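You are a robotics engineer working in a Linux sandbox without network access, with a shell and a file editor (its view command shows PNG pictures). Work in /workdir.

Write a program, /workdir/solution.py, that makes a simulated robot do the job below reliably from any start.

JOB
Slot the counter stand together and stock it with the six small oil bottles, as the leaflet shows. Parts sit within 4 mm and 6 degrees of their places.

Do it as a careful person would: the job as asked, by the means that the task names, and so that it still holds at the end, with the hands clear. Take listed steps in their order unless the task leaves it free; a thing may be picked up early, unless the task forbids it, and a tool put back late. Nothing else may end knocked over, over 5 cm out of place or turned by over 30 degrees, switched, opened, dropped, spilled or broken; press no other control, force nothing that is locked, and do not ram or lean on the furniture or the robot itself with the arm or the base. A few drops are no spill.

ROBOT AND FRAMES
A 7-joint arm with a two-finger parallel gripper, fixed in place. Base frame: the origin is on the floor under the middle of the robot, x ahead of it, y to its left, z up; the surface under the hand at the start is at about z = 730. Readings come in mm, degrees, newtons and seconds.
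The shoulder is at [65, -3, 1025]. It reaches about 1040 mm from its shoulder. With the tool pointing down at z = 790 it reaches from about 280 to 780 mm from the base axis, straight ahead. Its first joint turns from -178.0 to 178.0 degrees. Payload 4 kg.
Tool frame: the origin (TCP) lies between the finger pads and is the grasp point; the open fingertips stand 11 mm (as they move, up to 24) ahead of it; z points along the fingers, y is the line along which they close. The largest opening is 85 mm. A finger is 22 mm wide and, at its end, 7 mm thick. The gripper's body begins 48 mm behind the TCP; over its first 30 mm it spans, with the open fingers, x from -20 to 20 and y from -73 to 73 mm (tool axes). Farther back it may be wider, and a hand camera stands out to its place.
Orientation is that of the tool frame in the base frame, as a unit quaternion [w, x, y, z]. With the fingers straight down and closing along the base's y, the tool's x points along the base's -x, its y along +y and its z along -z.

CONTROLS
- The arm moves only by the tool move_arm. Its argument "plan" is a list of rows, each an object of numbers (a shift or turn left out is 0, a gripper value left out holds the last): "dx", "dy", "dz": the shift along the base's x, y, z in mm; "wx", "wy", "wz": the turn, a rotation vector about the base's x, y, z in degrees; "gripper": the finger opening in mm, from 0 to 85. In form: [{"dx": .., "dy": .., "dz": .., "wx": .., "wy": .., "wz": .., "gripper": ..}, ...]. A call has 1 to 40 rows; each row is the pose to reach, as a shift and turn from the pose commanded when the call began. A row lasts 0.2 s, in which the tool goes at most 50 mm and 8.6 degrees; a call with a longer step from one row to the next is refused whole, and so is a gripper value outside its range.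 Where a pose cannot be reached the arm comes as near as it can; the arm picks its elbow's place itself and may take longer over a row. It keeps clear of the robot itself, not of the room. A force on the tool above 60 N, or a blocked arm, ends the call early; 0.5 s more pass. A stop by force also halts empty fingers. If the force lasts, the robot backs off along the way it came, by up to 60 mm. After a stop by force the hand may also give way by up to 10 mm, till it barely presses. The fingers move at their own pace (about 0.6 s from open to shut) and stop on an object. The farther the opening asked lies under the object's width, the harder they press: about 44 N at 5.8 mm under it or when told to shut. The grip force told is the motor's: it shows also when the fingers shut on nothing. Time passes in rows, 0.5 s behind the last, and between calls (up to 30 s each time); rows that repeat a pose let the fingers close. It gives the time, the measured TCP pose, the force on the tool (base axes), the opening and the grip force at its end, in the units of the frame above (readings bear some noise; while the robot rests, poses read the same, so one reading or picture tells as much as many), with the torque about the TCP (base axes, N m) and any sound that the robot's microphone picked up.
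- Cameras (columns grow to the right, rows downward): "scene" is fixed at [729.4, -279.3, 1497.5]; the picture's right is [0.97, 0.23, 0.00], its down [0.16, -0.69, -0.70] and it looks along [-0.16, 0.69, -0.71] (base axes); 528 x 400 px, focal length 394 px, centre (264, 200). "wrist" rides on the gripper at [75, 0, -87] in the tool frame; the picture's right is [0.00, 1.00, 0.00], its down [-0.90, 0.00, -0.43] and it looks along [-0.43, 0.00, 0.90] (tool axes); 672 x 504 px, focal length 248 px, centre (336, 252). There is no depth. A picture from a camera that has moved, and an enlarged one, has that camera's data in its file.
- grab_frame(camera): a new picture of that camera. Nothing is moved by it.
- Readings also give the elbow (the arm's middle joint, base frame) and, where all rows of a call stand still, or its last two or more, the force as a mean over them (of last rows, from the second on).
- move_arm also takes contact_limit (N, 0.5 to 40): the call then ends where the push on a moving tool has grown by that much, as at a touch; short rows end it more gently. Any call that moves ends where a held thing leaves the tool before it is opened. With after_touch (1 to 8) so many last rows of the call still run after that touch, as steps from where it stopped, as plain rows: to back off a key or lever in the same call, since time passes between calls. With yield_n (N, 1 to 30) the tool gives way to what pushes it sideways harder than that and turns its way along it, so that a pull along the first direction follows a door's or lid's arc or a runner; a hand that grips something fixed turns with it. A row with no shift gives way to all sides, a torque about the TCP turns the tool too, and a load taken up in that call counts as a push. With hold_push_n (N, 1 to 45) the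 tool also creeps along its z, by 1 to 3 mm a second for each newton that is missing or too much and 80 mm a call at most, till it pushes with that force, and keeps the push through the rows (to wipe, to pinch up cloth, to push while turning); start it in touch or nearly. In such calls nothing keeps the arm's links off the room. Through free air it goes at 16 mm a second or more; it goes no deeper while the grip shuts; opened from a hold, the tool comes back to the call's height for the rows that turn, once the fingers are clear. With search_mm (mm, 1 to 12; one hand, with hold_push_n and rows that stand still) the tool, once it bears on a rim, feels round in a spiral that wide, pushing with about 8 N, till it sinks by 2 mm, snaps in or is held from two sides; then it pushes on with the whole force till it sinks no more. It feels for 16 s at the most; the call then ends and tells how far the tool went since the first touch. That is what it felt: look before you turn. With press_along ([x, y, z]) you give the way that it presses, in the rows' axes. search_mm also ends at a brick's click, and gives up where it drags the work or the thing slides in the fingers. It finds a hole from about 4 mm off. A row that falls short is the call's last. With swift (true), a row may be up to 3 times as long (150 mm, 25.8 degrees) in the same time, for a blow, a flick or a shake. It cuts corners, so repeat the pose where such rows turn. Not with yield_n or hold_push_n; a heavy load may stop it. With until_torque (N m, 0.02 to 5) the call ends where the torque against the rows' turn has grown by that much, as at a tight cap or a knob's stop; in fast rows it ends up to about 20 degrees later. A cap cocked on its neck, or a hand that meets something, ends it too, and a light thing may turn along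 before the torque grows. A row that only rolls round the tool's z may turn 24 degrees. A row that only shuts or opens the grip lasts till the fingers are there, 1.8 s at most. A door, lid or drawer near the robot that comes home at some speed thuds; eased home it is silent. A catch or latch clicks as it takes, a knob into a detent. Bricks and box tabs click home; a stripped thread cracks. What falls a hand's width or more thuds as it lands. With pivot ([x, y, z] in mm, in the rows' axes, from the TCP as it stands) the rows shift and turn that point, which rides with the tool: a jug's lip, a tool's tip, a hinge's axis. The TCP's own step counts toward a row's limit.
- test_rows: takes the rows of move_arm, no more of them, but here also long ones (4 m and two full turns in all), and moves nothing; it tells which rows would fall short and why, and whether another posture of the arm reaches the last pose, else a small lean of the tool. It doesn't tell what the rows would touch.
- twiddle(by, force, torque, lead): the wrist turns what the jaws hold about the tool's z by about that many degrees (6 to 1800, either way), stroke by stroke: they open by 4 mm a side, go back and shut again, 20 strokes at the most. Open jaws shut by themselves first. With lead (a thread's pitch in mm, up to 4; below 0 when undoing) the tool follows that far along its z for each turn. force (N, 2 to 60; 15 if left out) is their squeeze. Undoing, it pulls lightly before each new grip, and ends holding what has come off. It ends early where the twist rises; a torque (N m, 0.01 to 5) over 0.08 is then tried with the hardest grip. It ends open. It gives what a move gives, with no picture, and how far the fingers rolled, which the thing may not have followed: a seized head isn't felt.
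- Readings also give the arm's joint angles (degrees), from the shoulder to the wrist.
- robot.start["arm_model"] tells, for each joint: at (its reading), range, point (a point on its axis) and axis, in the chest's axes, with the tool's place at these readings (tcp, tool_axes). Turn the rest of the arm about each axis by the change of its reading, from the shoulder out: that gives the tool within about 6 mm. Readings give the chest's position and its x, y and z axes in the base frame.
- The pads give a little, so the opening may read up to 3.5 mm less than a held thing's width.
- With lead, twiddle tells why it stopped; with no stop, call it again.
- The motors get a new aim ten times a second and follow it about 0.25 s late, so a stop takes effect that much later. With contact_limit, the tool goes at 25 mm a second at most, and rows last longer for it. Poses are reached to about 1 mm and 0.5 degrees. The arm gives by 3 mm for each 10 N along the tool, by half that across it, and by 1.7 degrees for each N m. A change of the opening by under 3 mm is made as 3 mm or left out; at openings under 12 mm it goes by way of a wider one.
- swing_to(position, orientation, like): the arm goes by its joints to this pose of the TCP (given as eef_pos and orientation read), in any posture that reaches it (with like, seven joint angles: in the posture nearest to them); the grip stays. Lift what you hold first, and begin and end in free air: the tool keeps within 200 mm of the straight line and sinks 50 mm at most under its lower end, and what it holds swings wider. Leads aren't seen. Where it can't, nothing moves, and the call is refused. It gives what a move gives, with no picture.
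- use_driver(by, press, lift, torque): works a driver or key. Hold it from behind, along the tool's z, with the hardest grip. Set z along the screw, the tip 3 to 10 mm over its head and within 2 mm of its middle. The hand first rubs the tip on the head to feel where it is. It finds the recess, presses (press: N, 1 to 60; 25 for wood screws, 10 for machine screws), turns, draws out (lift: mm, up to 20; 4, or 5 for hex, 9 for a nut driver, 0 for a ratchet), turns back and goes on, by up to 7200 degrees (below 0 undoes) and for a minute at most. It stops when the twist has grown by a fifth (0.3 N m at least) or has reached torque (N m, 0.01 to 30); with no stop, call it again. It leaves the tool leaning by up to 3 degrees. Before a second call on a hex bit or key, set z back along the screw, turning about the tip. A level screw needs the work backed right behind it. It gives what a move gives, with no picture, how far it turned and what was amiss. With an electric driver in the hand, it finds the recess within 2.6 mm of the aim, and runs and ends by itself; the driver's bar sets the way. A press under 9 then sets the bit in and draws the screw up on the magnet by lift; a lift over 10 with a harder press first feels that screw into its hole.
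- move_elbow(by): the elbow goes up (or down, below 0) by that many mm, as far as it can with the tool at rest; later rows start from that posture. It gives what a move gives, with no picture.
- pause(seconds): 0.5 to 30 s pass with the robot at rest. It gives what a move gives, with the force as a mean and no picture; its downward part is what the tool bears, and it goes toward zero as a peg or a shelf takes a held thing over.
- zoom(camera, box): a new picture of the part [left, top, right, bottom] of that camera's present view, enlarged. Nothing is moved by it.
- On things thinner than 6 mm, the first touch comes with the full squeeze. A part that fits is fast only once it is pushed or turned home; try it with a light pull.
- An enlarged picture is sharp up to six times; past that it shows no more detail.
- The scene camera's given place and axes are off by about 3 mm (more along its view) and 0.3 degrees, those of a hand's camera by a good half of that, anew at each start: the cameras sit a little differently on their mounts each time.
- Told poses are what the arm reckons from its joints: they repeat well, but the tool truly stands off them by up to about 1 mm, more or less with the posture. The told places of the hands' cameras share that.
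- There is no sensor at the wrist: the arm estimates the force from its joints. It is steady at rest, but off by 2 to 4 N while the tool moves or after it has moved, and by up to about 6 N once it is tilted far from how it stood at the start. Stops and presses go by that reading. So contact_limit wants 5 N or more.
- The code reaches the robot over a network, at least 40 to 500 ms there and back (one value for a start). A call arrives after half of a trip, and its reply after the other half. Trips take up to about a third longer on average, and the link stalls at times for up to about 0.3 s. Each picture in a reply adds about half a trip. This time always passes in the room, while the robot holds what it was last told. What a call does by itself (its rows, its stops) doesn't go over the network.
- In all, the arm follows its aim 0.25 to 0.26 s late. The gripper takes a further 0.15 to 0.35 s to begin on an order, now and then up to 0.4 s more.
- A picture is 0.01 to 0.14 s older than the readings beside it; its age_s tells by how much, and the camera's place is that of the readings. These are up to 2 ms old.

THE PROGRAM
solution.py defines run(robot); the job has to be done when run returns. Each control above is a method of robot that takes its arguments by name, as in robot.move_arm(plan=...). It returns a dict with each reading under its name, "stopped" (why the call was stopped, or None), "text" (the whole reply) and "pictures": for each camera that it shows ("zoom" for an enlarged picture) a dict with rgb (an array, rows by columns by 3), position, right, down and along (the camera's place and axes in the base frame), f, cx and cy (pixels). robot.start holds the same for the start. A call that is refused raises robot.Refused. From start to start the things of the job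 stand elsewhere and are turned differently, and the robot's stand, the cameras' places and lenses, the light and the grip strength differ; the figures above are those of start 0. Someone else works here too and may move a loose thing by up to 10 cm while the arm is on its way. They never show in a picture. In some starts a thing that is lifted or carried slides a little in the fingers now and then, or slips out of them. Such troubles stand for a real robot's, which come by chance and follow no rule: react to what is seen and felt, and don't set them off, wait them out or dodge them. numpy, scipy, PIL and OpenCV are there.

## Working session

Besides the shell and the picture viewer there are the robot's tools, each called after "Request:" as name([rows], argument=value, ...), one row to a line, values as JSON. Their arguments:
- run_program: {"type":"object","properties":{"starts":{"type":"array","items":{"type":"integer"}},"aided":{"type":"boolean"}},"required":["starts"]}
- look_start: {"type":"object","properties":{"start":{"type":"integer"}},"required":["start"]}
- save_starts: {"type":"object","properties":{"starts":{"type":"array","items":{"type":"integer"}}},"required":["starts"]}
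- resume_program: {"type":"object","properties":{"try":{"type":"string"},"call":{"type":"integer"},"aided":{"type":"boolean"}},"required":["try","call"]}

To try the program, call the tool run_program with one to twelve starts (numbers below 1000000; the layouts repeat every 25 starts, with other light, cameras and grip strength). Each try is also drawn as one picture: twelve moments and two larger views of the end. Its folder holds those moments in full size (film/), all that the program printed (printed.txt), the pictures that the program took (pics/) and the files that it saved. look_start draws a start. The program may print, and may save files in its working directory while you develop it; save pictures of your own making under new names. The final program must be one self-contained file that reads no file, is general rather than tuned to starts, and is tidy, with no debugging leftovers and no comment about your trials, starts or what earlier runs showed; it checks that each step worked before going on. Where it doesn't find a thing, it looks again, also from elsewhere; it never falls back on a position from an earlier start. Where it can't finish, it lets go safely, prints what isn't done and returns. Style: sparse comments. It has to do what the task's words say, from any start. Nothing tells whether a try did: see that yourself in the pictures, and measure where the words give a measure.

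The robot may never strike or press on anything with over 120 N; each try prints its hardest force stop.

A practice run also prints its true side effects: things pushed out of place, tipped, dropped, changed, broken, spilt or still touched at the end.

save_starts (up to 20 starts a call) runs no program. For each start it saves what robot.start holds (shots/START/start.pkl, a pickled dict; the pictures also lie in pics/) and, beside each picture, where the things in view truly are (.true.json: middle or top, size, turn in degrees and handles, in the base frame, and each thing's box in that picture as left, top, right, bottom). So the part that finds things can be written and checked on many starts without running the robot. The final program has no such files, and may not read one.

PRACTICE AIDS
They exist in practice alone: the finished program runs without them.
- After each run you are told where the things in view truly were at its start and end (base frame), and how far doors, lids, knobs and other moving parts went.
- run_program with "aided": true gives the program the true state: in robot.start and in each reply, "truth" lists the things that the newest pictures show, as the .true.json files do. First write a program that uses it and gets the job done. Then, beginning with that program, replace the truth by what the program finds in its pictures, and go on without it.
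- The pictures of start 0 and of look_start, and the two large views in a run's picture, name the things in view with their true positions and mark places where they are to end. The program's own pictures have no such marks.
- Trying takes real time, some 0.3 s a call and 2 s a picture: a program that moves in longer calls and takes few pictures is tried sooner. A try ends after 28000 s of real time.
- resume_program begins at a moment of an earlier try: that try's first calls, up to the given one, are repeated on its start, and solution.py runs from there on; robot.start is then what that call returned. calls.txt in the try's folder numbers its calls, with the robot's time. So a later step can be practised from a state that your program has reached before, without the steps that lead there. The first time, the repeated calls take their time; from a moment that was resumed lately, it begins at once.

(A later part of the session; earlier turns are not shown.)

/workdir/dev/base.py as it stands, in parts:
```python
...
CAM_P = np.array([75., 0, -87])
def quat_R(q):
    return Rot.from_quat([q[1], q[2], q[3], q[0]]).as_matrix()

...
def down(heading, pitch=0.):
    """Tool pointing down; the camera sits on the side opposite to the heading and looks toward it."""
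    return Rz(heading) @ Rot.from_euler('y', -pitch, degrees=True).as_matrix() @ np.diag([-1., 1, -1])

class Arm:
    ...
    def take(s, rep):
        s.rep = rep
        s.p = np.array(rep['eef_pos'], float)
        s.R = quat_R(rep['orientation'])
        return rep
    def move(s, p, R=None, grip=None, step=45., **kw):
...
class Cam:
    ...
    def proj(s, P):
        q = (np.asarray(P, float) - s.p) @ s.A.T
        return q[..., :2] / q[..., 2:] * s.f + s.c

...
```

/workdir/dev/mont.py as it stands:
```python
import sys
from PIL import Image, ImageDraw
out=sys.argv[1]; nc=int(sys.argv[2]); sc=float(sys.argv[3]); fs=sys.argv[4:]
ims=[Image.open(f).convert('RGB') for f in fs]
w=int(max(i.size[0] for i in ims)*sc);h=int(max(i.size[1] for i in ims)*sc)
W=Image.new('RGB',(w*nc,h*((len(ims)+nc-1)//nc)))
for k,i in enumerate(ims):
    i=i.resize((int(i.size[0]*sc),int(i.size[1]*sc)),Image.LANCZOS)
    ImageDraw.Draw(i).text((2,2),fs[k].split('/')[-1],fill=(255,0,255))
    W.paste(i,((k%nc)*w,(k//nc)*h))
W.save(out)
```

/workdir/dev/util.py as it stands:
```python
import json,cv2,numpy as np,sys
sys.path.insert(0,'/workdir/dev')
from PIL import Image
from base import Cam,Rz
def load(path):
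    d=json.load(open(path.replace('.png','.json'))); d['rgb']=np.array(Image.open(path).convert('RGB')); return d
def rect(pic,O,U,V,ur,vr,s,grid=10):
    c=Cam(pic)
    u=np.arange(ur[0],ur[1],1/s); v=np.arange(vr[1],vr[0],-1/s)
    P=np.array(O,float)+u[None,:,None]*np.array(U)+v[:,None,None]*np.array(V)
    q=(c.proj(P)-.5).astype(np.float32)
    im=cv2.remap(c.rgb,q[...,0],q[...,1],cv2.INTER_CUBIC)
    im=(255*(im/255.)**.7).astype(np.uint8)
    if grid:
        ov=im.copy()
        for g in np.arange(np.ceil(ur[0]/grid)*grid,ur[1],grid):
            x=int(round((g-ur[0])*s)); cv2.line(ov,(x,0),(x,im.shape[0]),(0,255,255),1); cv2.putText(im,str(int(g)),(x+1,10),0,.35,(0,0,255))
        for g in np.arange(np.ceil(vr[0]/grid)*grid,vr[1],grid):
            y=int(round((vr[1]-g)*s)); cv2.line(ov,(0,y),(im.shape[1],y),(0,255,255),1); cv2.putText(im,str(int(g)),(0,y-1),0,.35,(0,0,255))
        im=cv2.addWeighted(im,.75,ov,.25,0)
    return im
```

View /tmp/m.png

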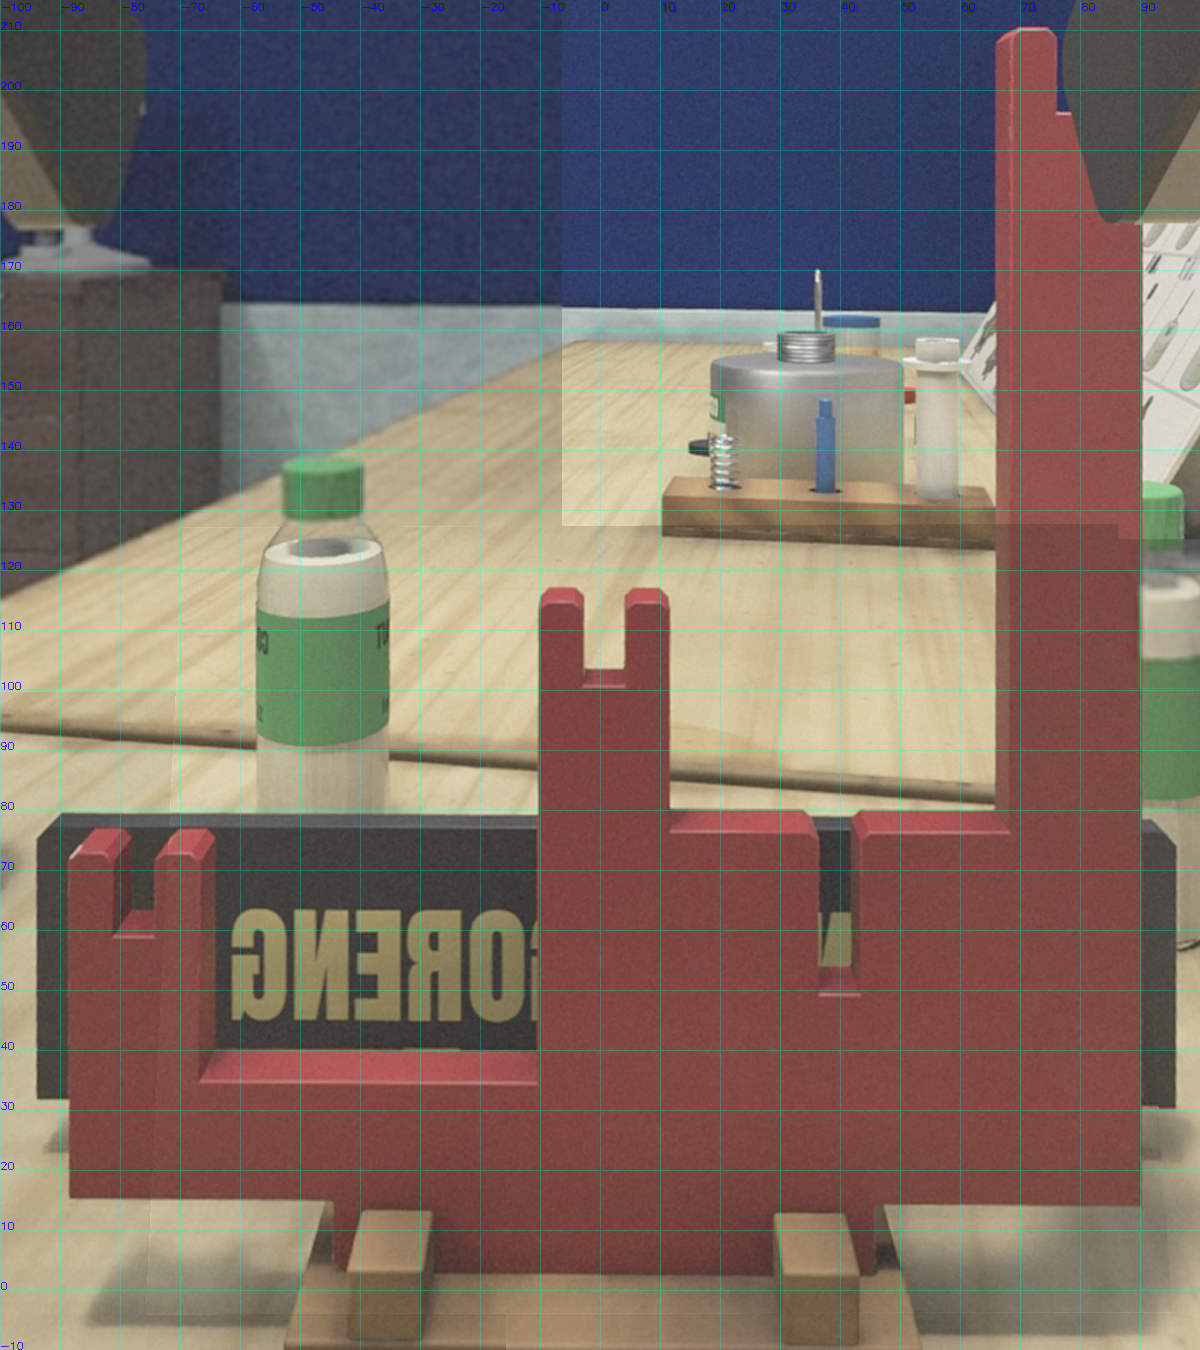

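View /tmp/m2.png

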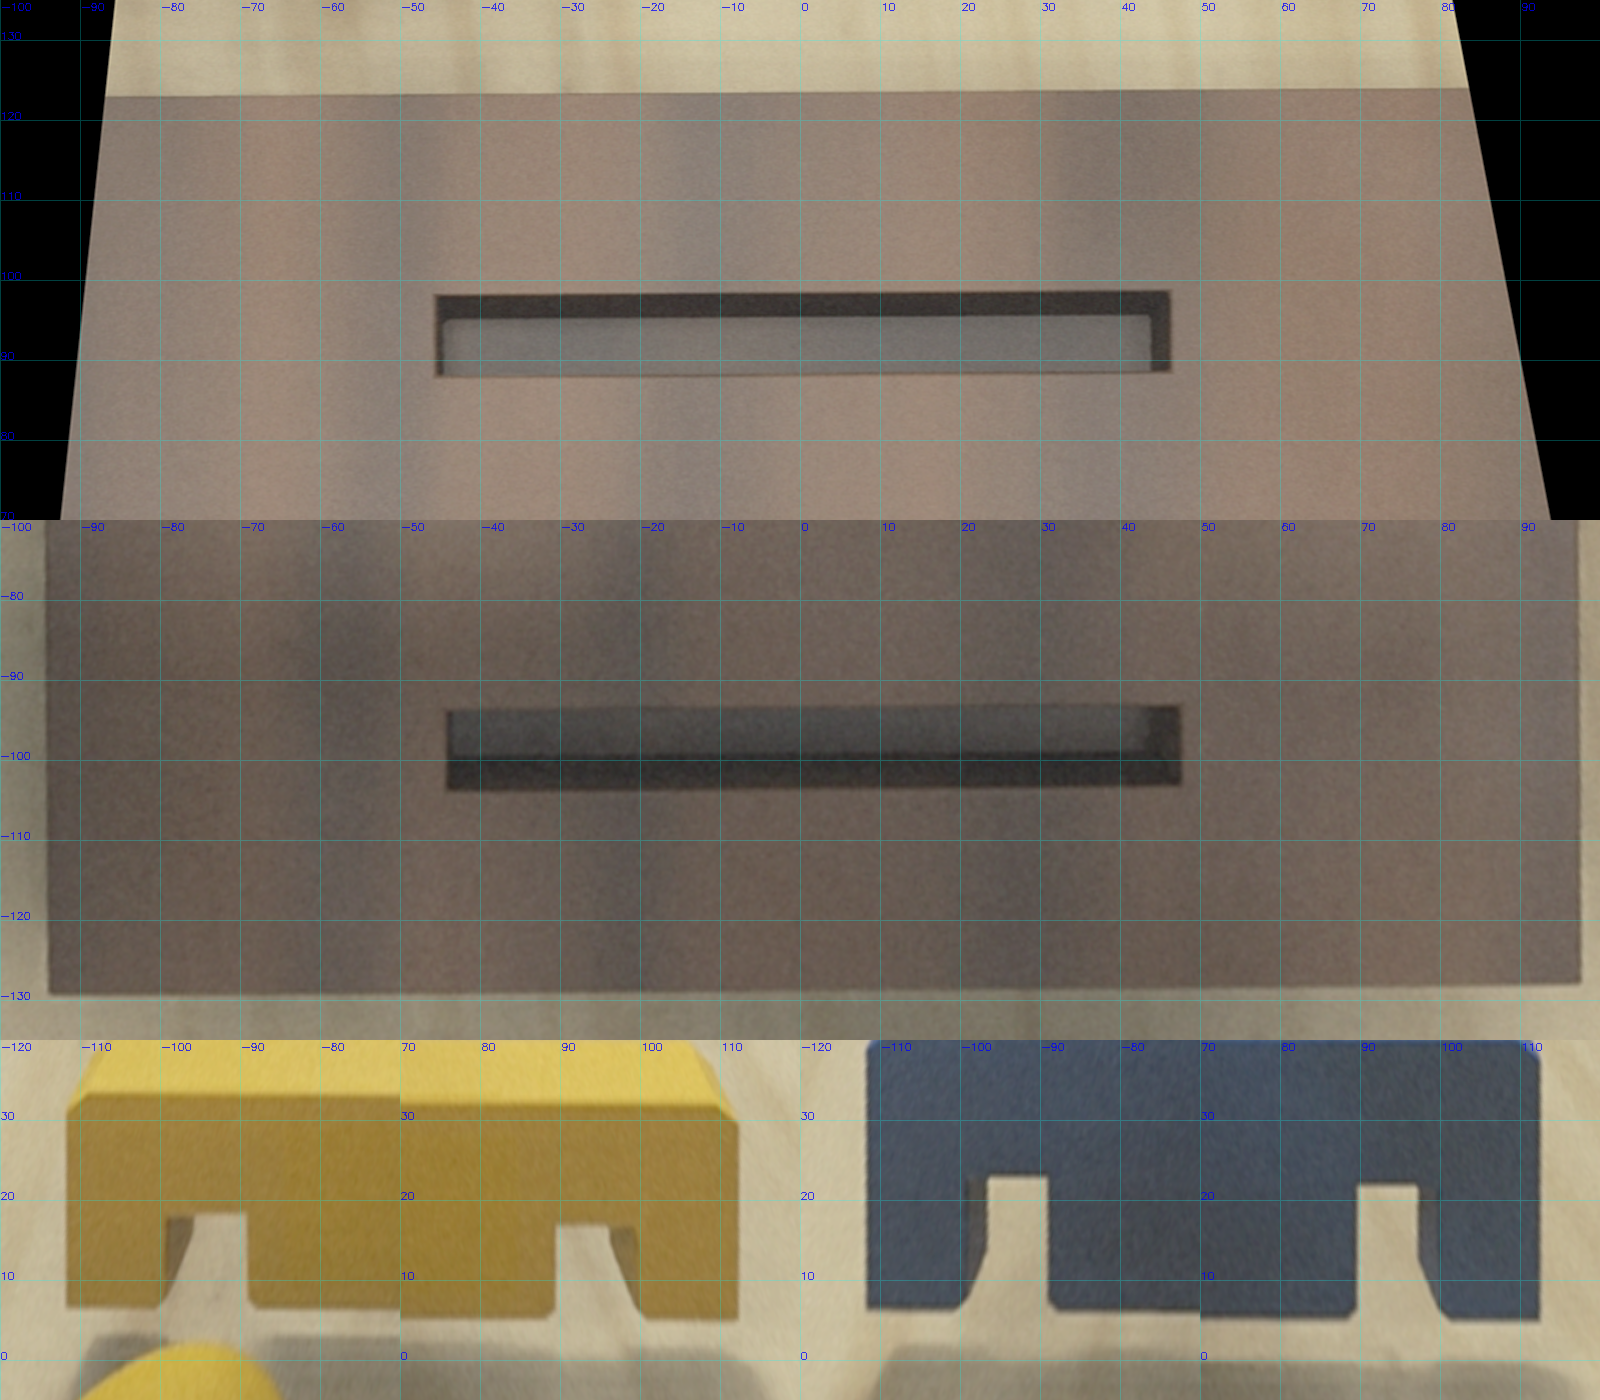

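```bash
cd /workdir; python3 - <<'E'
import sys,pickle; sys.path.insert(0,'dev')
from util import *
from base import *
ims=[]
for k in range(12):
    s=pickle.load(open(f'shots/{k}/start.pkl','rb'))
    w=s['pictures']['wrist']; m=s['arm_model']
    R=np.array(m['tool_axes']); R=quat_R(s['orientation'])
    c=Cam(w)
    print(k,np.round(R.T@(c.p-s['eef_pos']),2),np.round((c.A@R).ravel(),4),w['f'],s['gripper_width'])
    ims.append(w['rgb'][270:420,150:520])
Image.fromarray(np.vstack([np.hstack(ims[i:i+4]) for i in (0,4,8)])).save('/tmp/m.png')
E
cat dev/base.py > solution.py; cat >> solution.py <<'E'
def run(robot):
    a=Arm(robot)
    def P(): print(a.rep['time'],a.rep['eef_pos'],a.rep['joint angles'],a.rep['stopped'],a.rep['gripper_width'],a.rep['force'])
    sc=Cam(robot.start['pictures']['scene'])
    def side(dz=50,mag=4):
        u,v=sc.proj(a.p+[0,0,dz]); w,h=264/mag,200/mag
        robot.zoom(camera='scene',box=[int(u-w),int(v-h),int(u+w),int(v+h)])
    a.move([450,100,1060],down(-40)); P()
    a.move([620,60,1030],down(-72)); P()
    for g in (85,54,26,6):
        a.move(a.p,down(-72),grip=g); a.take(robot.pause(seconds=1)); P(); side(mag=2.5)
        robot.grab_frame(camera='wrist')
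    a.move([620,60,1030],down(-162)); P()
    for g in (85,26):
        a.move(a.p,down(-162),grip=g); a.take(robot.pause(seconds=1)); P(); side(mag=2.5)
    a.move([560,0,1030],down(-180)); 
    for i in range(4):
        r=robot.grab_frame(camera='wrist'); print(r.keys(), r['pictures']['wrist']['position'],r['pictures']['wrist']['along'],r['pictures']['wrist']['age_s'])
    print(robot.test_rows(plan=[{'dx':250}]))
    print(robot.move_elbow(by=30)['text'])
E
```

```text
0 [ 74.1  -0.5 -87. ] [ 1.000e-03  1.000e+00 -1.000e-04 -9.027e-01  8.000e-04 -4.303e-01
 -4.303e-01  5.000e-04  9.027e-01] 247.9 85.2
1 [ 75.83  -0.8  -87.15] [ 9.000e-04  1.000e+00 -2.800e-03 -9.031e-01 -4.000e-04 -4.295e-01
 -4.295e-01  3.000e-03  9.031e-01] 247.9 85.1
2 [ 74.   -0.2 -87. ] [-0.000e+00  1.000e+00  5.000e-04 -9.023e-01  2.000e-04 -4.311e-01
 -4.311e-01 -4.000e-04  9.023e-01] 247.9 85.1
3 [ 74.4   0.3 -87.1] [-0.000e+00  1.000e+00 -3.000e-04 -9.023e-01 -2.000e-04 -4.312e-01
 -4.312e-01  3.000e-04  9.023e-01] 247.9 85.3
4 [ 76.1   0.1 -87.1] [ 1.000e-03  1.000e+00 -5.000e-04 -9.028e-01  6.000e-04 -4.301e-01
 -4.301e-01  9.000e-04  9.028e-01] 247.9 85.1
5 [ 74.7  -1.  -87.2] [ 3.000e-04  1.000e+00  5.000e-04 -9.024e-01  5.000e-04 -4.309e-01
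 -4.309e-01 -4.000e-04  9.024e-01] 247.9 85.3
6 [ 74.93   0.78 -87.05] [-9.000e-04  1.000e+00  7.000e-04 -9.019e-01 -5.000e-04 -4.320e-01
 -4.320e-01 -1.100e-03  9.019e-01] 247.9 85.2
7 [ 75.95  -0.2  -87.2 ] [ 5.000e-04  1.000e+00  5.000e-04 -9.022e-01  7.000e-04 -4.313e-01
 -4.313e-01 -3.000e-04  9.022e-01] 247.9 85.2
8 [ 74.32   1.12 -87.05] [ 7.000e-04  1.000e+00  2.500e-03 -9.038e-01  1.700e-03 -4.279e-01
 -4.279e-01 -2.000e-03  9.038e-01] 247.9 85.1
9 [ 75.5   1.  -87. ] [ 5.000e-04  1.000e+00  2.500e-03 -9.030e-01  1.500e-03 -4.296e-01
 -4.296e-01 -2.000e-03  9.030e-01] 247.9 85.3
10 [ 76.05  -0.47 -87.11] [-4.000e-04  1.000e+00 -0.000e+00 -9.026e-01 -4.000e-04 -4.304e-01
 -4.304e-01 -1.000e-04  9.026e-01] 247.9 85.2
11 [ 75.53   0.4  -87.25] [ 1.100e-03  1.000e+00 -1.300e-03 -9.029e-01  5.000e-04 -4.299e-01
 -4.299e-01  1.700e-03  9.029e-01] 247.9 85.1
```

Request:
run_program(starts=[0], aided=true)

```text
start 0: the program ran to its end; ended at 32 s after 32 calls; force stops 0; side effects: none; picture: runs/006_start0/film.png
truly, at the start (base frame, mm): stand foot middle [587.0, 397.0, 740.0], turned -54.0 degrees; side panel middle [444.0, 526.0, 845.0], turned -34.0 degrees; side panel middle [686.0, 240.0, 845.0], turned -55.0 degrees; cross brace middle [410.0, 549.0, 760.0], turned 56.0 degrees; yellow price rail middle [375.0, 573.0, 756.0], turned 56.0 degrees; green price rail middle [734.0, 171.0, 756.0], turned 35.0 degrees; sign board middle [710.0, 206.0, 769.0], turned 35.0 degrees; bottle shelf middle [330.0, 312.0, 736.0], turned -54.0 degrees; small palm oil bottle middle [219.0, 440.0, 788.0], turned 34.0 degrees; small palm oil bottle middle [343.0, 675.0, 788.0], turned 120.0 degrees; small palm oil bottle middle [278.0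, 570.0, 788.0], turned 38.0 degrees; bottle shelf middle [520.0, 136.0, 736.0], turned -40.0 degrees; small coconut oil bottle middle [715.0, 55.0, 788.0], turned -65.0 degrees; small coconut oil bottle middle [880.0, 211.0, 788.0], turned 133.0 degrees; small coconut oil bottle middle [614.0, 17.0, 788.0], turned -113.0 degrees; pan rest middle [98.0, 622.0, 807.0], turned -135.0 degrees
truly, at the end (base frame, mm): stand foot middle [587.0, 397.0, 740.0], turned -54.0 degrees; side panel middle [444.0, 526.0, 845.0], turned -34.0 degrees; side panel middle [686.0, 240.0, 845.0], turned -55.0 degrees; cross brace middle [410.0, 549.0, 760.0], turned 56.0 degrees; yellow price rail middle [375.0, 573.0, 756.0], turned 56.0 degrees; green price rail middle [734.0, 171.0, 756.0], turned 35.0 degrees; sign board middle [710.0, 206.0, 769.0], turned 35.0 degrees; bottle shelf middle [330.0, 312.0, 736.0], turned -54.0 degrees; small palm oil bottle middle [219.0, 440.0, 788.0], turned 34.0 degrees; small palm oil bottle middle [343.0, 675.0, 788.0], turned 120.0 degrees; small palm oil bottle middle [278.0, 570.0, 788.0], turned 38.0 degrees; bottle shelf middle [520.0, 136.0, 736.0], turned -40.0 degrees; small coconut oil bottle middle [715.0, 55.0, 788.0], turned -65.0 degrees; small coconut oil bottle middle [880.0, 211.0, 788.0], turned 133.0 degrees; small coconut oil bottle middle [614.0, 17.0, 788.0], turned -113.0 degrees; board holder middle [710.0, 206.0, 742.0], turned -55.0 degrees
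78.0, 207.0], 'yaw': -34.0, 'tilt': 0, 'foot_top_z': [742.0, 949.0]}, {'name': 'side panel', 'centre': [686.0, 240.0, 845.0], 'size': [9.0, 178.0, 207.0], 'yaw': -55.0, 'tilt': 0, 'foot_top_z': [742.0, 949.0]}, {'name': 'cross brace', 'centre': [410.0, 549.0, 760.0], 'size': [226.0, 6.0, 36.0], 'yaw': 56.0, 'tilt': 0, 'foot_top_z': [742.0, 778.0]}, {'name': 'yellow price rail', 'centre': [375.0, 573.0, 756.0], 'size': [226.0, 6.0, 28.0], 'yaw': 56.0, 'tilt': 0, 'foot_top_z': [742.0, 770.0]}, {'name': 'green price rail', 'centre': [734.0, 171.0, 756.0], 'size': [226.0, 6.0, 28.0], 'yaw': 35.0, 'tilt': 0, 'foot_top_z': [742.0, 770.0]}, {'name': 'sign board', 'centre': [710.0, 206.0, 769.0], 'size': [226.0, 6.0, 55.0], 'yaw': 35.0, 'tilt': 0, 'foot_top_z': [742.0, 797.0]}, {'name': 'bottle shelf', 'centre': [330.0, 312.0, 736.0], 'size': [210.0, 54.0, 12.0], 'yaw': -54.0, 'tilt': 0, 'foot_top_z': [730.0, 742.0]}, {'name': 'small palm oil bottle', 'centre': [219.0, 440.0, 788.0], 'size': [38.0, 38.0, 116.0], 'yaw': 34.0, 'tilt': 0, 'foot_top_z': [730.0, 846.0]}, {'name': 'small palm oil bottle', 'centre': [343.0, 675.0, 788.0], 'size': [38.0, 38.0, 116.0], 'yaw': 120.0, 'tilt': 0, 'foot_top_z': [730.0, 846.0]}, {'name': 'small palm oil bottle', 'centre': [278.0, 570.0, 788.0], 'size': [38.0, 38.0, 116.0], 'yaw': 38.0, 'tilt': 0, 'foot_top_z': [730.0, 846.0]}, {'name': 'bottle shelf', 'centre': [520.0, 136.0, 736.0], 'size': [210.0, 54.0, 12.0], 'yaw': -40.0, 'tilt': 0, 'foot_top_z': [730.0, 742.0]}, {'name': 'small coconut oil bottle', 'centre': [715.0, 55.0, 788.0], 'size': [38.0, 38.0, 116.0], 'yaw': -65.0, 'tilt': 0, 'foot_top_z': [730.0, 846.0]}, {'name': 'small coconut oil bottle', 'centre': [880.0, 211.0, 788.0], 'size': [38.0, 38.0, 116.0], 'yaw': 133.0, 'tilt': 0, 'foot_top_z':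 [730.0, 846.0]}, {'name': 'small coconut oil bottle', 'centre': [614.0, 17.0, 788.0], 'size': [38.0, 38.0, 116.0], 'yaw': -113.0, 'tilt': 0, 'foot_top_z': [730.0, 846.0]}, {'name': 'board holder', 'centre': [710.0, 206.0, 742.0], 'size': [120.0, 100.0, 24.0], 'yaw': -55.0, 'tilt': 0, 'foot_top_z': [730.0, 753.0]}], 'pictures': {}}
time: 31.6
eef_pos: [560.2, 0.0, 1030.1]
orientation: [0.0, 1.0, 0.001, 0.001]
force: [0.5, -0.7, 0.1]
torque: [-0.08, 0.14, 0.03]
gripper_width: 25.6
grasp_force: 0.1
joint angles: [20.5, 29.1, 35.0, 74.9, -16.4, 80.9, 13.7]
elbow: [257.1, 66.8, 1390.9]
chest position: [0.0, 0.1, 1024.7]
chest axes: [[1.0, 0.0, 0.0], [0.0, 1.0, 0.0], [0.0, 0.0, 1.0]]
```

View /tmp/m.png

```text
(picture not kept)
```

```bash
cd /workdir; cut -c1-420 runs/006_start0/printed.txt; ls runs/006_start0/pics/*.png | xargs -n1 basename | tr '\n' ' '; python3 dev/mont.py /tmp/m.png 3 1 runs/006_start0/pics/*zoom.png; python3 dev/mont.py /tmp/m2.png 2 1 $(ls runs/006_start0/pics/*wrist.png | sed -n 2,5p)
```

```text
2.9 [450.0, 100.6, 1060.2] [29.5, 12.9, 19.5, 89.6, -4.5, 78.0, 130.5] None 85.2 [-1.0, -1.0, -0.3]
4.7 [620.3, 59.5, 1029.4] [17.9, 37.8, 26.0, 58.0, -15.6, 87.7, 112.0] None 85.2 [0.2, -0.3, 0.9]
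7.9 [620.0, 59.3, 1029.9] [18.5, 37.0, 26.2, 59.4, -15.2, 86.2, 111.7] None 85.2 [-0.3, -0.6, -0.3]
11.3 [620.1, 59.3, 1029.9] [18.0, 37.4, 26.0, 58.5, -15.6, 87.2, 111.9] None 54.4 [-0.9, -1.1, -0.7]
14.6 [620.1, 59.3, 1029.9] [18.0, 37.4, 26.0, 58.5, -15.6, 87.2, 111.9] None 26.4 [-0.9, -1.2, -0.5]
18.0 [620.1, 59.3, 1029.9] [18.0, 37.4, 26.0, 58.5, -15.6, 87.2, 111.9] None 6.4 [-1.1, -1.2, -0.7]
21.4 [620.2, 60.0, 1030.1] [26.4, 40.4, 45.8, 59.2, -27.9, 90.1, 29.4] None 6.4 [0.0, -0.5, 0.0]
24.4 [620.1, 60.6, 1029.4] [26.5, 40.8, 45.7, 58.6, -27.5, 90.6, 29.3] None 85.2 [-0.5, -1.3, -0.1]
27.6 [620.1, 60.3, 1029.7] [26.4, 40.4, 45.6, 59.3, -27.8, 90.0, 29.7] None 25.6 [-0.1, -0.4, 0.7]
dict_keys(['stopped', 'text', 'taken', 'truth', 'pictures']) [6.3630e+02 6.0000e-01 1.1174e+03] [-4.294e-01 -9.000e-04 -9.032e-01] 0.045
dict_keys(['stopped', 'text', 'taken', 'truth', 'pictures']) [6.3650e+02 4.0000e-01 1.1173e+03] [-4.299e-01 -7.000e-04 -9.029e-01] 0.044
dict_keys(['stopped', 'text', 'taken', 'truth', 'pictures']) [6.3650e+02 4.0000e-01 1.1173e+03] [-4.300e-01 -9.000e-04 -9.029e-01] 0.034
dict_keys(['stopped', 'text', 'taken', 'truth', 'pictures']) [6.3660e+02 5.0000e-01 1.1172e+03] [-0.4301 -0.0011 -0.9028] 0.034
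{'stopped': None, 'text': 'would fall short: row 1 (row 1: joint 4 at its end (1 is at the shoulder); short by 85.0 mm and 0.0 degrees; no clear posture reaches the last pose from here; it does with the tool turned by [0.0, -30.0, 0.0] degrees about the base axes)', 'would fall short': 'row 1 (row 1: joint 4 at its end (1 is at the shoulder); short by 85.0 mm and 0.0 degrees; no clear posture reaches the last pose fr
time: 31.6
eef_pos: [560.2, 0.0, 1030.1]
orientation: [0.0, 1.0, 0.001, 0.001]
force: [0.5, -0.7, 0.1]
torque: [-0.08, 0.14, 0.03]
gripper_width: 25.6
grasp_force: 0.1
joint angles: [20.5, 29.1, 35.0, 74.9, -16.4, 80.9, 13.7]
elbow: [257.1, 66.8, 1390.9]
chest position: [0.0, 0.1, 1024.7]
chest axes: [[1.0, 0.0, 0.0], [0.0, 1.0, 0.0], [0.0, 0.0, 1.0]]
000_scene.png 000_wrist.png 006_zoom.png 007_wrist.png 010_zoom.png 012_wrist.png 015_zoom.png 016_wrist.png 020_zoom.png 021_wrist.png 026_zoom.png 029_zoom.png 031_wrist.png 032_wrist.png 033_wrist.png 035_wrist.png 
```

View /tmp/m.png

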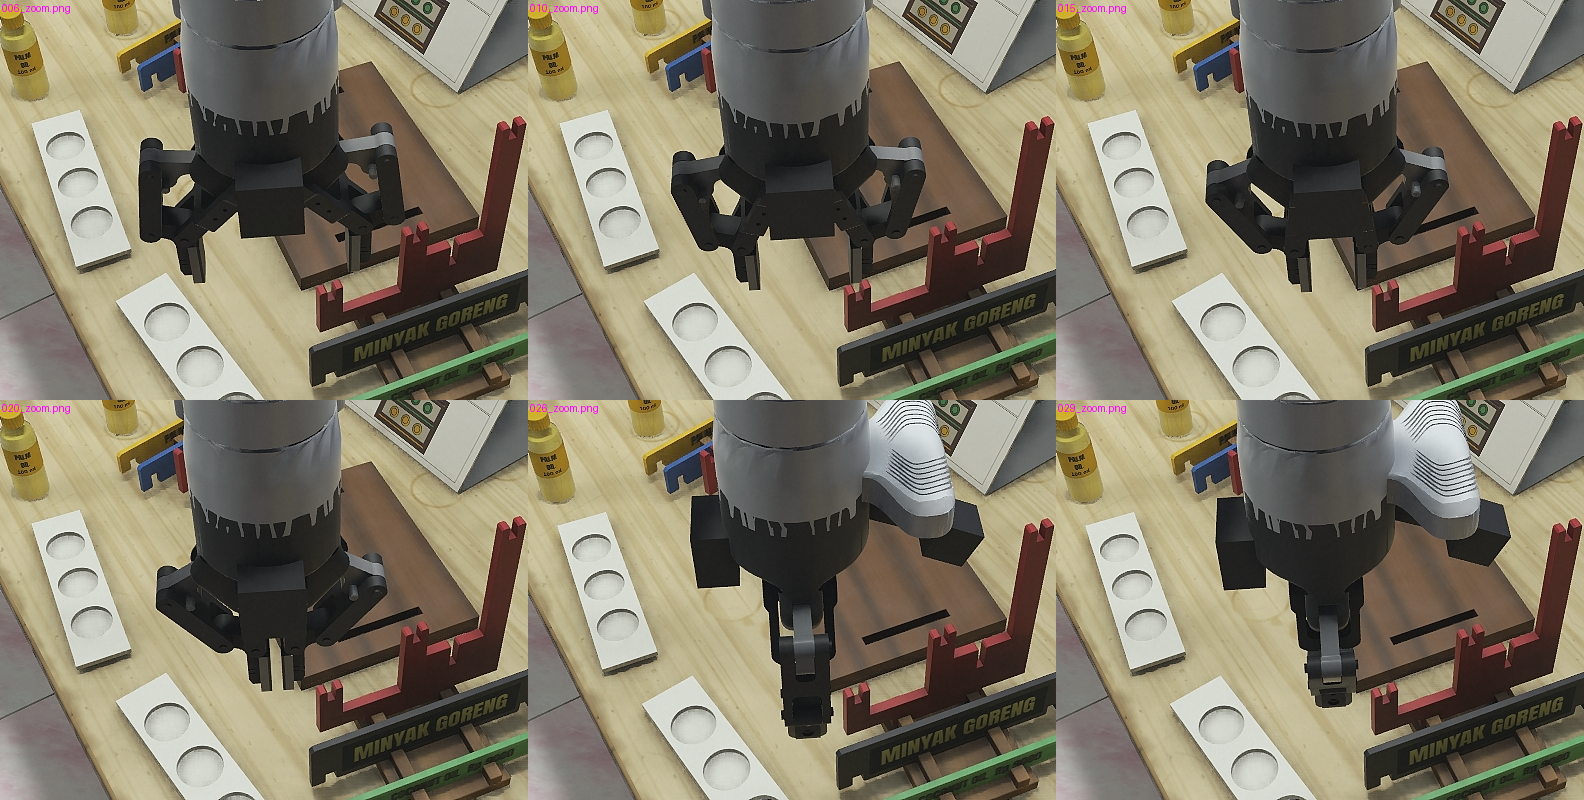

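View /tmp/m2.png

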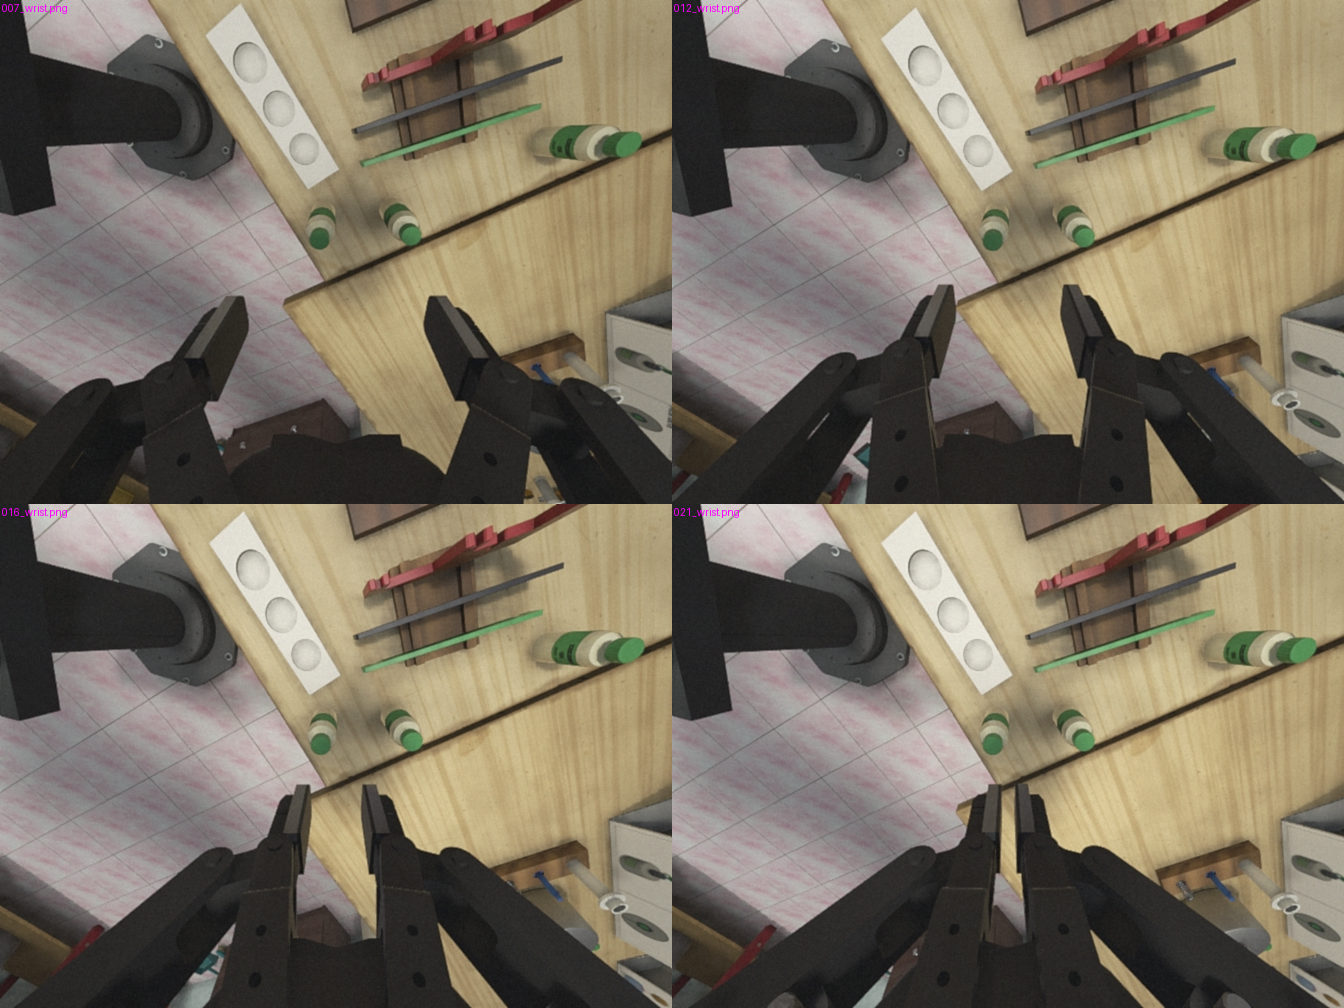

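```bash
cd /workdir; python3 - <<'E'
import sys,pickle; sys.path.insert(0,'dev')
from util import *
from base import *
a=np.radians(25.5)
A0=np.array([[0,1,0],[-np.cos(a),0,-np.sin(a)],[-np.sin(a),0,np.cos(a)]])
for f,p in [('005_start0/pics/000_wrist',[254.2,383.4,1026.8]),('005_start0/pics/003_wrist',[603.1, 337.9, 994.4]),('005_start0/pics/011_wrist',[619.2, 334.5, 930.3]),('005_start0/pics/024_wrist',[324.3, 606.3, 944.3]),('005_start0/pics/034_wrist',[374.4, 251.1, 892.6]),('005_start0/pics/039_wrist',[339.9, 319.9, 840.3]),('006_start0/pics/007_wrist',[620.0, 59.3, 1029.9]),('006_start0/pics/012_wrist',[620.1, 59.3, 1029.9]),('006_start0/pics/035_wrist',[560.2,0,1030.1]),('003_start0/pics/004_wrist',[635.8, 477.2, 1041.6])]:
    c=Cam(load('runs/'+f+'.png')); R=c.A.T@A0
    print(f,np.round(R.T@(c.p-p),2),np.round(c.p-p-R@CAM_P,2))
for k in range(12):
    s=pickle.load(open(f'shots/{k}/start.pkl','rb'))
    c=Cam(s['pictures']['wrist']); m=s['arm_model']; R=c.A.T@A0
    print(k,np.round(c.p-s['eef_pos']-R@CAM_P,2),np.round(Rot.from_matrix(R@np.array(m['tool_axes']).T).as_rotvec(degrees=True),3),np.round(Rot.from_matrix(R@np.array(m['tool_axes'])).as_rotvec(degrees=True),3),np.round(np.array(m['tcp'])+s['chest position']-s['eef_pos'],2))
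E
cat runs/005_start0/pics/006_zoom.json
```

```text
005_start0/pics/000_wrist [ 74.12  -0.42 -86.98] [ 0.88 -0.42 -0.02]
005_start0/pics/003_wrist [ 74.42   0.52 -86.99] [ 0.76 -0.16 -0.01]
005_start0/pics/011_wrist [ 74.93   0.55 -86.48] [ 0.72 -0.06 -0.24]
005_start0/pics/024_wrist [ 74.14   0.15 -86.71] [ 0.84 -0.38  0.01]
005_start0/pics/034_wrist [ 74.48   0.31 -87.07] [ 0.55 -0.24  0.07]
005_start0/pics/039_wrist [ 75.73   1.36 -86.8 ] [ 1.23 -0.79 -0.54]
006_start0/pics/007_wrist [ 74.26   0.98 -87.23] [ 1.16 -0.4   0.25]
006_start0/pics/012_wrist [ 74.38   0.8  -87.04] [ 0.95 -0.34  0.04]
006_start0/pics/035_wrist [ 76.44  -0.32 -87.06] [1.44 0.32 0.07]
003_start0/pics/004_wrist [ 74.73  -0.93 -86.94] [ 0.84 -0.47  0.08]
0 [ 0.88 -0.42 -0.02] [-0.006 -0.026  0.01 ] [-0.006  0.054  0.01 ] [0.1 0.  0. ]
1 [-0.92 -0.48  0.07] [ 0.123 -0.125  0.052] [0.123 0.024 0.053] [ 0.  -0.2  0.2]
2 [ 1.06 -0.24  0.05] [-0.02  -0.032 -0.008] [-0.02  -0.043 -0.008] [-0.1  0.   0.1]
3 [0.66 0.32 0.16] [-0.011 -0.054 -0.013] [-0.011 -0.031 -0.013] [ 0.  -0.1  0.1]
4 [-1.14  0.22  0.07] [0.012 0.044 0.026] [0.012 0.009 0.026] [-0.3 -0.1 -0.1]
5 [ 0.33 -1.03  0.23] [-0.042 -0.016  0.005] [-0.042 -0.028  0.005] [ 0.   0.1 -0.2]
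6 [0.21 0.64 0.17] [-0.078 -0.275 -0.024] [-0.077 -0.138 -0.024] [0.  0.1 0.1]
7 [-0.87 -0.21  0.27] [-0.008 -0.441  0.017] [-0.008 -0.121  0.017] [ 0.1  0.1 -0.1]
8 [ 0.42  0.96 -0.17] [-0.086 -0.034  0.033] [-0.086  0.138  0.033] [-0.1 -0.   0.1]
9 [-0.59  0.82 -0.07] [-0.112  0.075  0.049] [-0.112  0.04   0.049] [ 0.  -0.  -0.1]
10 [-1.06 -0.5   0.09] [ 0.032 -0.377 -0.006] [ 0.032 -0.067 -0.005] [0. 0. 0.]
11 [-0.58  0.6   0.2 ] [ 0.042 -0.139  0.06 ] [ 0.042 -0.013  0.06 ] [-0.2 -0.2 -0.1]
{"position": [559.5, 398.6, 1080.8], "right": [0.8061, 0.5919, -0.0032], "down": [0.534, -0.7249, 0.4351], "along": [0.2552, -0.3524, -0.9003], "f": 991.7, "cx": 252.0, "cy": 1008.0, "age_s": 0.049}
```

```bash
cd /workdir; cat > dev/a_geom.py <<'E'
"""Slot the counter stand together and stock it, as its leaflet shows.

Parts are found by colour, placed by fitting their outlines to wrist pictures,
measured again in the fingers, and set in with a guarded descent.
Poses are 4x4 matrices in mm. A part's frame has its origin at the middle of
its underside, x along its length and y across the faces that are gripped.
"""
import itertools

import cv2
import numpy as np
from scipy import ndimage
from scipy.optimize import least_squares
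from scipy.spatial.transform import Rotation

inv = np.linalg.inv
norm = np.linalg.norm


def frame(x=0., y=0., z=0., yaw=0., pitch=0.):
    T = np.eye(4)
    T[:3, :3] = Rotation.from_euler('ZY', [yaw, pitch], degrees=True).as_matrix()
    T[:3, 3] = x, y, z
    return T


def twist(v):
    """Pose from a shift in mm and a rotation vector in degrees."""
    T = np.eye(4)
    T[:3, :3] = cv2.Rodrigues(np.radians(np.array(v[3:], float)))[0]
    T[:3, 3] = v[:3]
    return T


def untwist(T):
    return np.r_[T[:3, 3], Rotation.from_matrix(T[:3, :3]).as_rotvec(degrees=True)]


def apply(T, points):
    return np.asarray(points, float) @ T[:3, :3].T + T[:3, 3]


def shifted(T, x=0., y=0., z=0.):
    T = T.copy()
    T[:3, 3] += x, y, z
    return T


def yaw_of(T):
    return np.degrees(np.arctan2(T[1, 0], T[0, 0]))


def wrap(angle):
    return (angle + 180.) % 360. - 180.


FINGERS_DOWN = np.diag([1., -1., -1., 1.])


def tool_at(x, y, z, side, lean=0.):
    """Fingers down with the camera toward the bearing `side`; with lean they point that way too."""
    return frame(x, y, z, side, -lean) @ FINGERS_DOWN

E
cat > dev/x_motion0.py <<'E'
SHOULDER = np.array([60., 0., 1025.])
def bearing(p):
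    return np.degrees(np.arctan2(p[1] - SHOULDER[1], p[0] - SHOULDER[0]))

class Arm:
    def __init__(self, robot):
        self.robot = robot
        self.note(robot.start)

    def note(self, reply):
        self.reply = reply
        w, x, y, z = reply['orientation']
        self.pose = np.eye(4)
        self.pose[:3, :3] = Rotation.from_quat([x, y, z, w]).as_matrix()
        self.pose[:3, 3] = reply['eef_pos']
        return reply

    def go(self, goal, grip=None):
        a = self.pose
        h0 = wrap(yaw_of(a) - bearing(a[:3,3])); j7=self.reply['joint angles'][6]
        h0 = j7 + wrap(h0 - j7)
        y0 = yaw_of(a); dy = wrap(yaw_of(goal) - bearing(goal[:3,3])) - h0 + bearing(goal[:3,3]) - bearing(a[:3,3])
        S0 = frame(yaw=-y0)[:3,:3] @ a[:3,:3]; S1 = frame(yaw=-yaw_of(goal))[:3,:3] @ goal[:3,:3]
        w = Rotation.from_matrix(S1 @ S0.T).as_rotvec()
        d = goal[:3,3]-a[:3,3]
        n = int(max(1, np.ceil(max(norm(d)/45, np.hypot(dy, np.degrees(norm(w)))/7.5))))
        path=[]
        for t in np.linspace(0,1,n+1)[1:]:
            T=frame(*(a[:3,3]+t*d), y0+t*dy); T[:3,:3]=T[:3,:3]@Rotation.from_rotvec(w*t).as_matrix()@S0; path.append(T)
        while path:
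            rows=[]
            for T in path[:18]:
                v=np.r_[T[:3,3]-a[:3,3], Rotation.from_matrix(T[:3,:3]@a[:3,:3].T).as_rotvec(degrees=True)]
                row=dict(zip(('dx','dy','dz','wx','wy','wz'),map(float,v)))
                if grip is not None: row['gripper']=grip
                rows.append(row)
            a=path[:18][-1]; path=path[18:]
            self.note(self.robot.move_arm(plan=rows))
E
cat dev/a_geom.py dev/x_motion0.py > solution.py; cat >> solution.py <<'E'
import pickle
def run(robot):
    a=Arm(robot); log=[]
    tr=robot.start['truth']
    foot=[t for t in tr if t['name']=='stand foot'][0]; c=np.array(foot['centre'])
    def shot(tag,box=None):
        r=robot.zoom(camera='wrist',box=box) if box else robot.grab_frame(camera='wrist')
        log.append(dict(tag=tag,pic=r['pictures']['zoom' if box else 'wrist'],rep={k:v for k,v in a.reply.items() if k not in('pictures','truth')},truth=r.get('truth')))
    def go(T):
        a.go(T); a.note(robot.pause(seconds=.5))
        print(np.round(untwist(inv(T)@a.pose),2),a.reply['joint angles'],a.reply['stopped'])
    b=bearing(c); r=min(norm(c[:2]-SHOULDER[:2]),630)
    at=lambda r,b:SHOULDER[:2]+r*np.array([np.cos(np.radians(b)),np.sin(np.radians(b))])
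    go(tool_at(*at(450,bearing(a.pose[:3,3])),1080,bearing(a.pose[:3,3])))
    for db in (-30,0,30):
        go(tool_at(*at(560,b+db),1090,b+db,15)); shot('survey')
    for h in (-135,-45,45,135):
        go(tool_at(*at(r,b),1005,b+h)); shot('cal',[168,30,504,282])
    go(tool_at(*at(r+30,b),1005,b,25)); shot('cal',[168,60,504,312])
    if robot.start['eef_pos'][0]==254.2 or True:
        for h,dr,db,l in ((90,-60,-8,-15),(90,-60,10,15),(-90,-60,8,0),(0,-120,0,-15)):
            go(tool_at(*at(r+dr,b+db),1010,b+h,l)); shot('more',[140,0,532,294])
    pickle.dump((log,tr),open('log.pkl','wb'))
E
```

```text
(no output)
```

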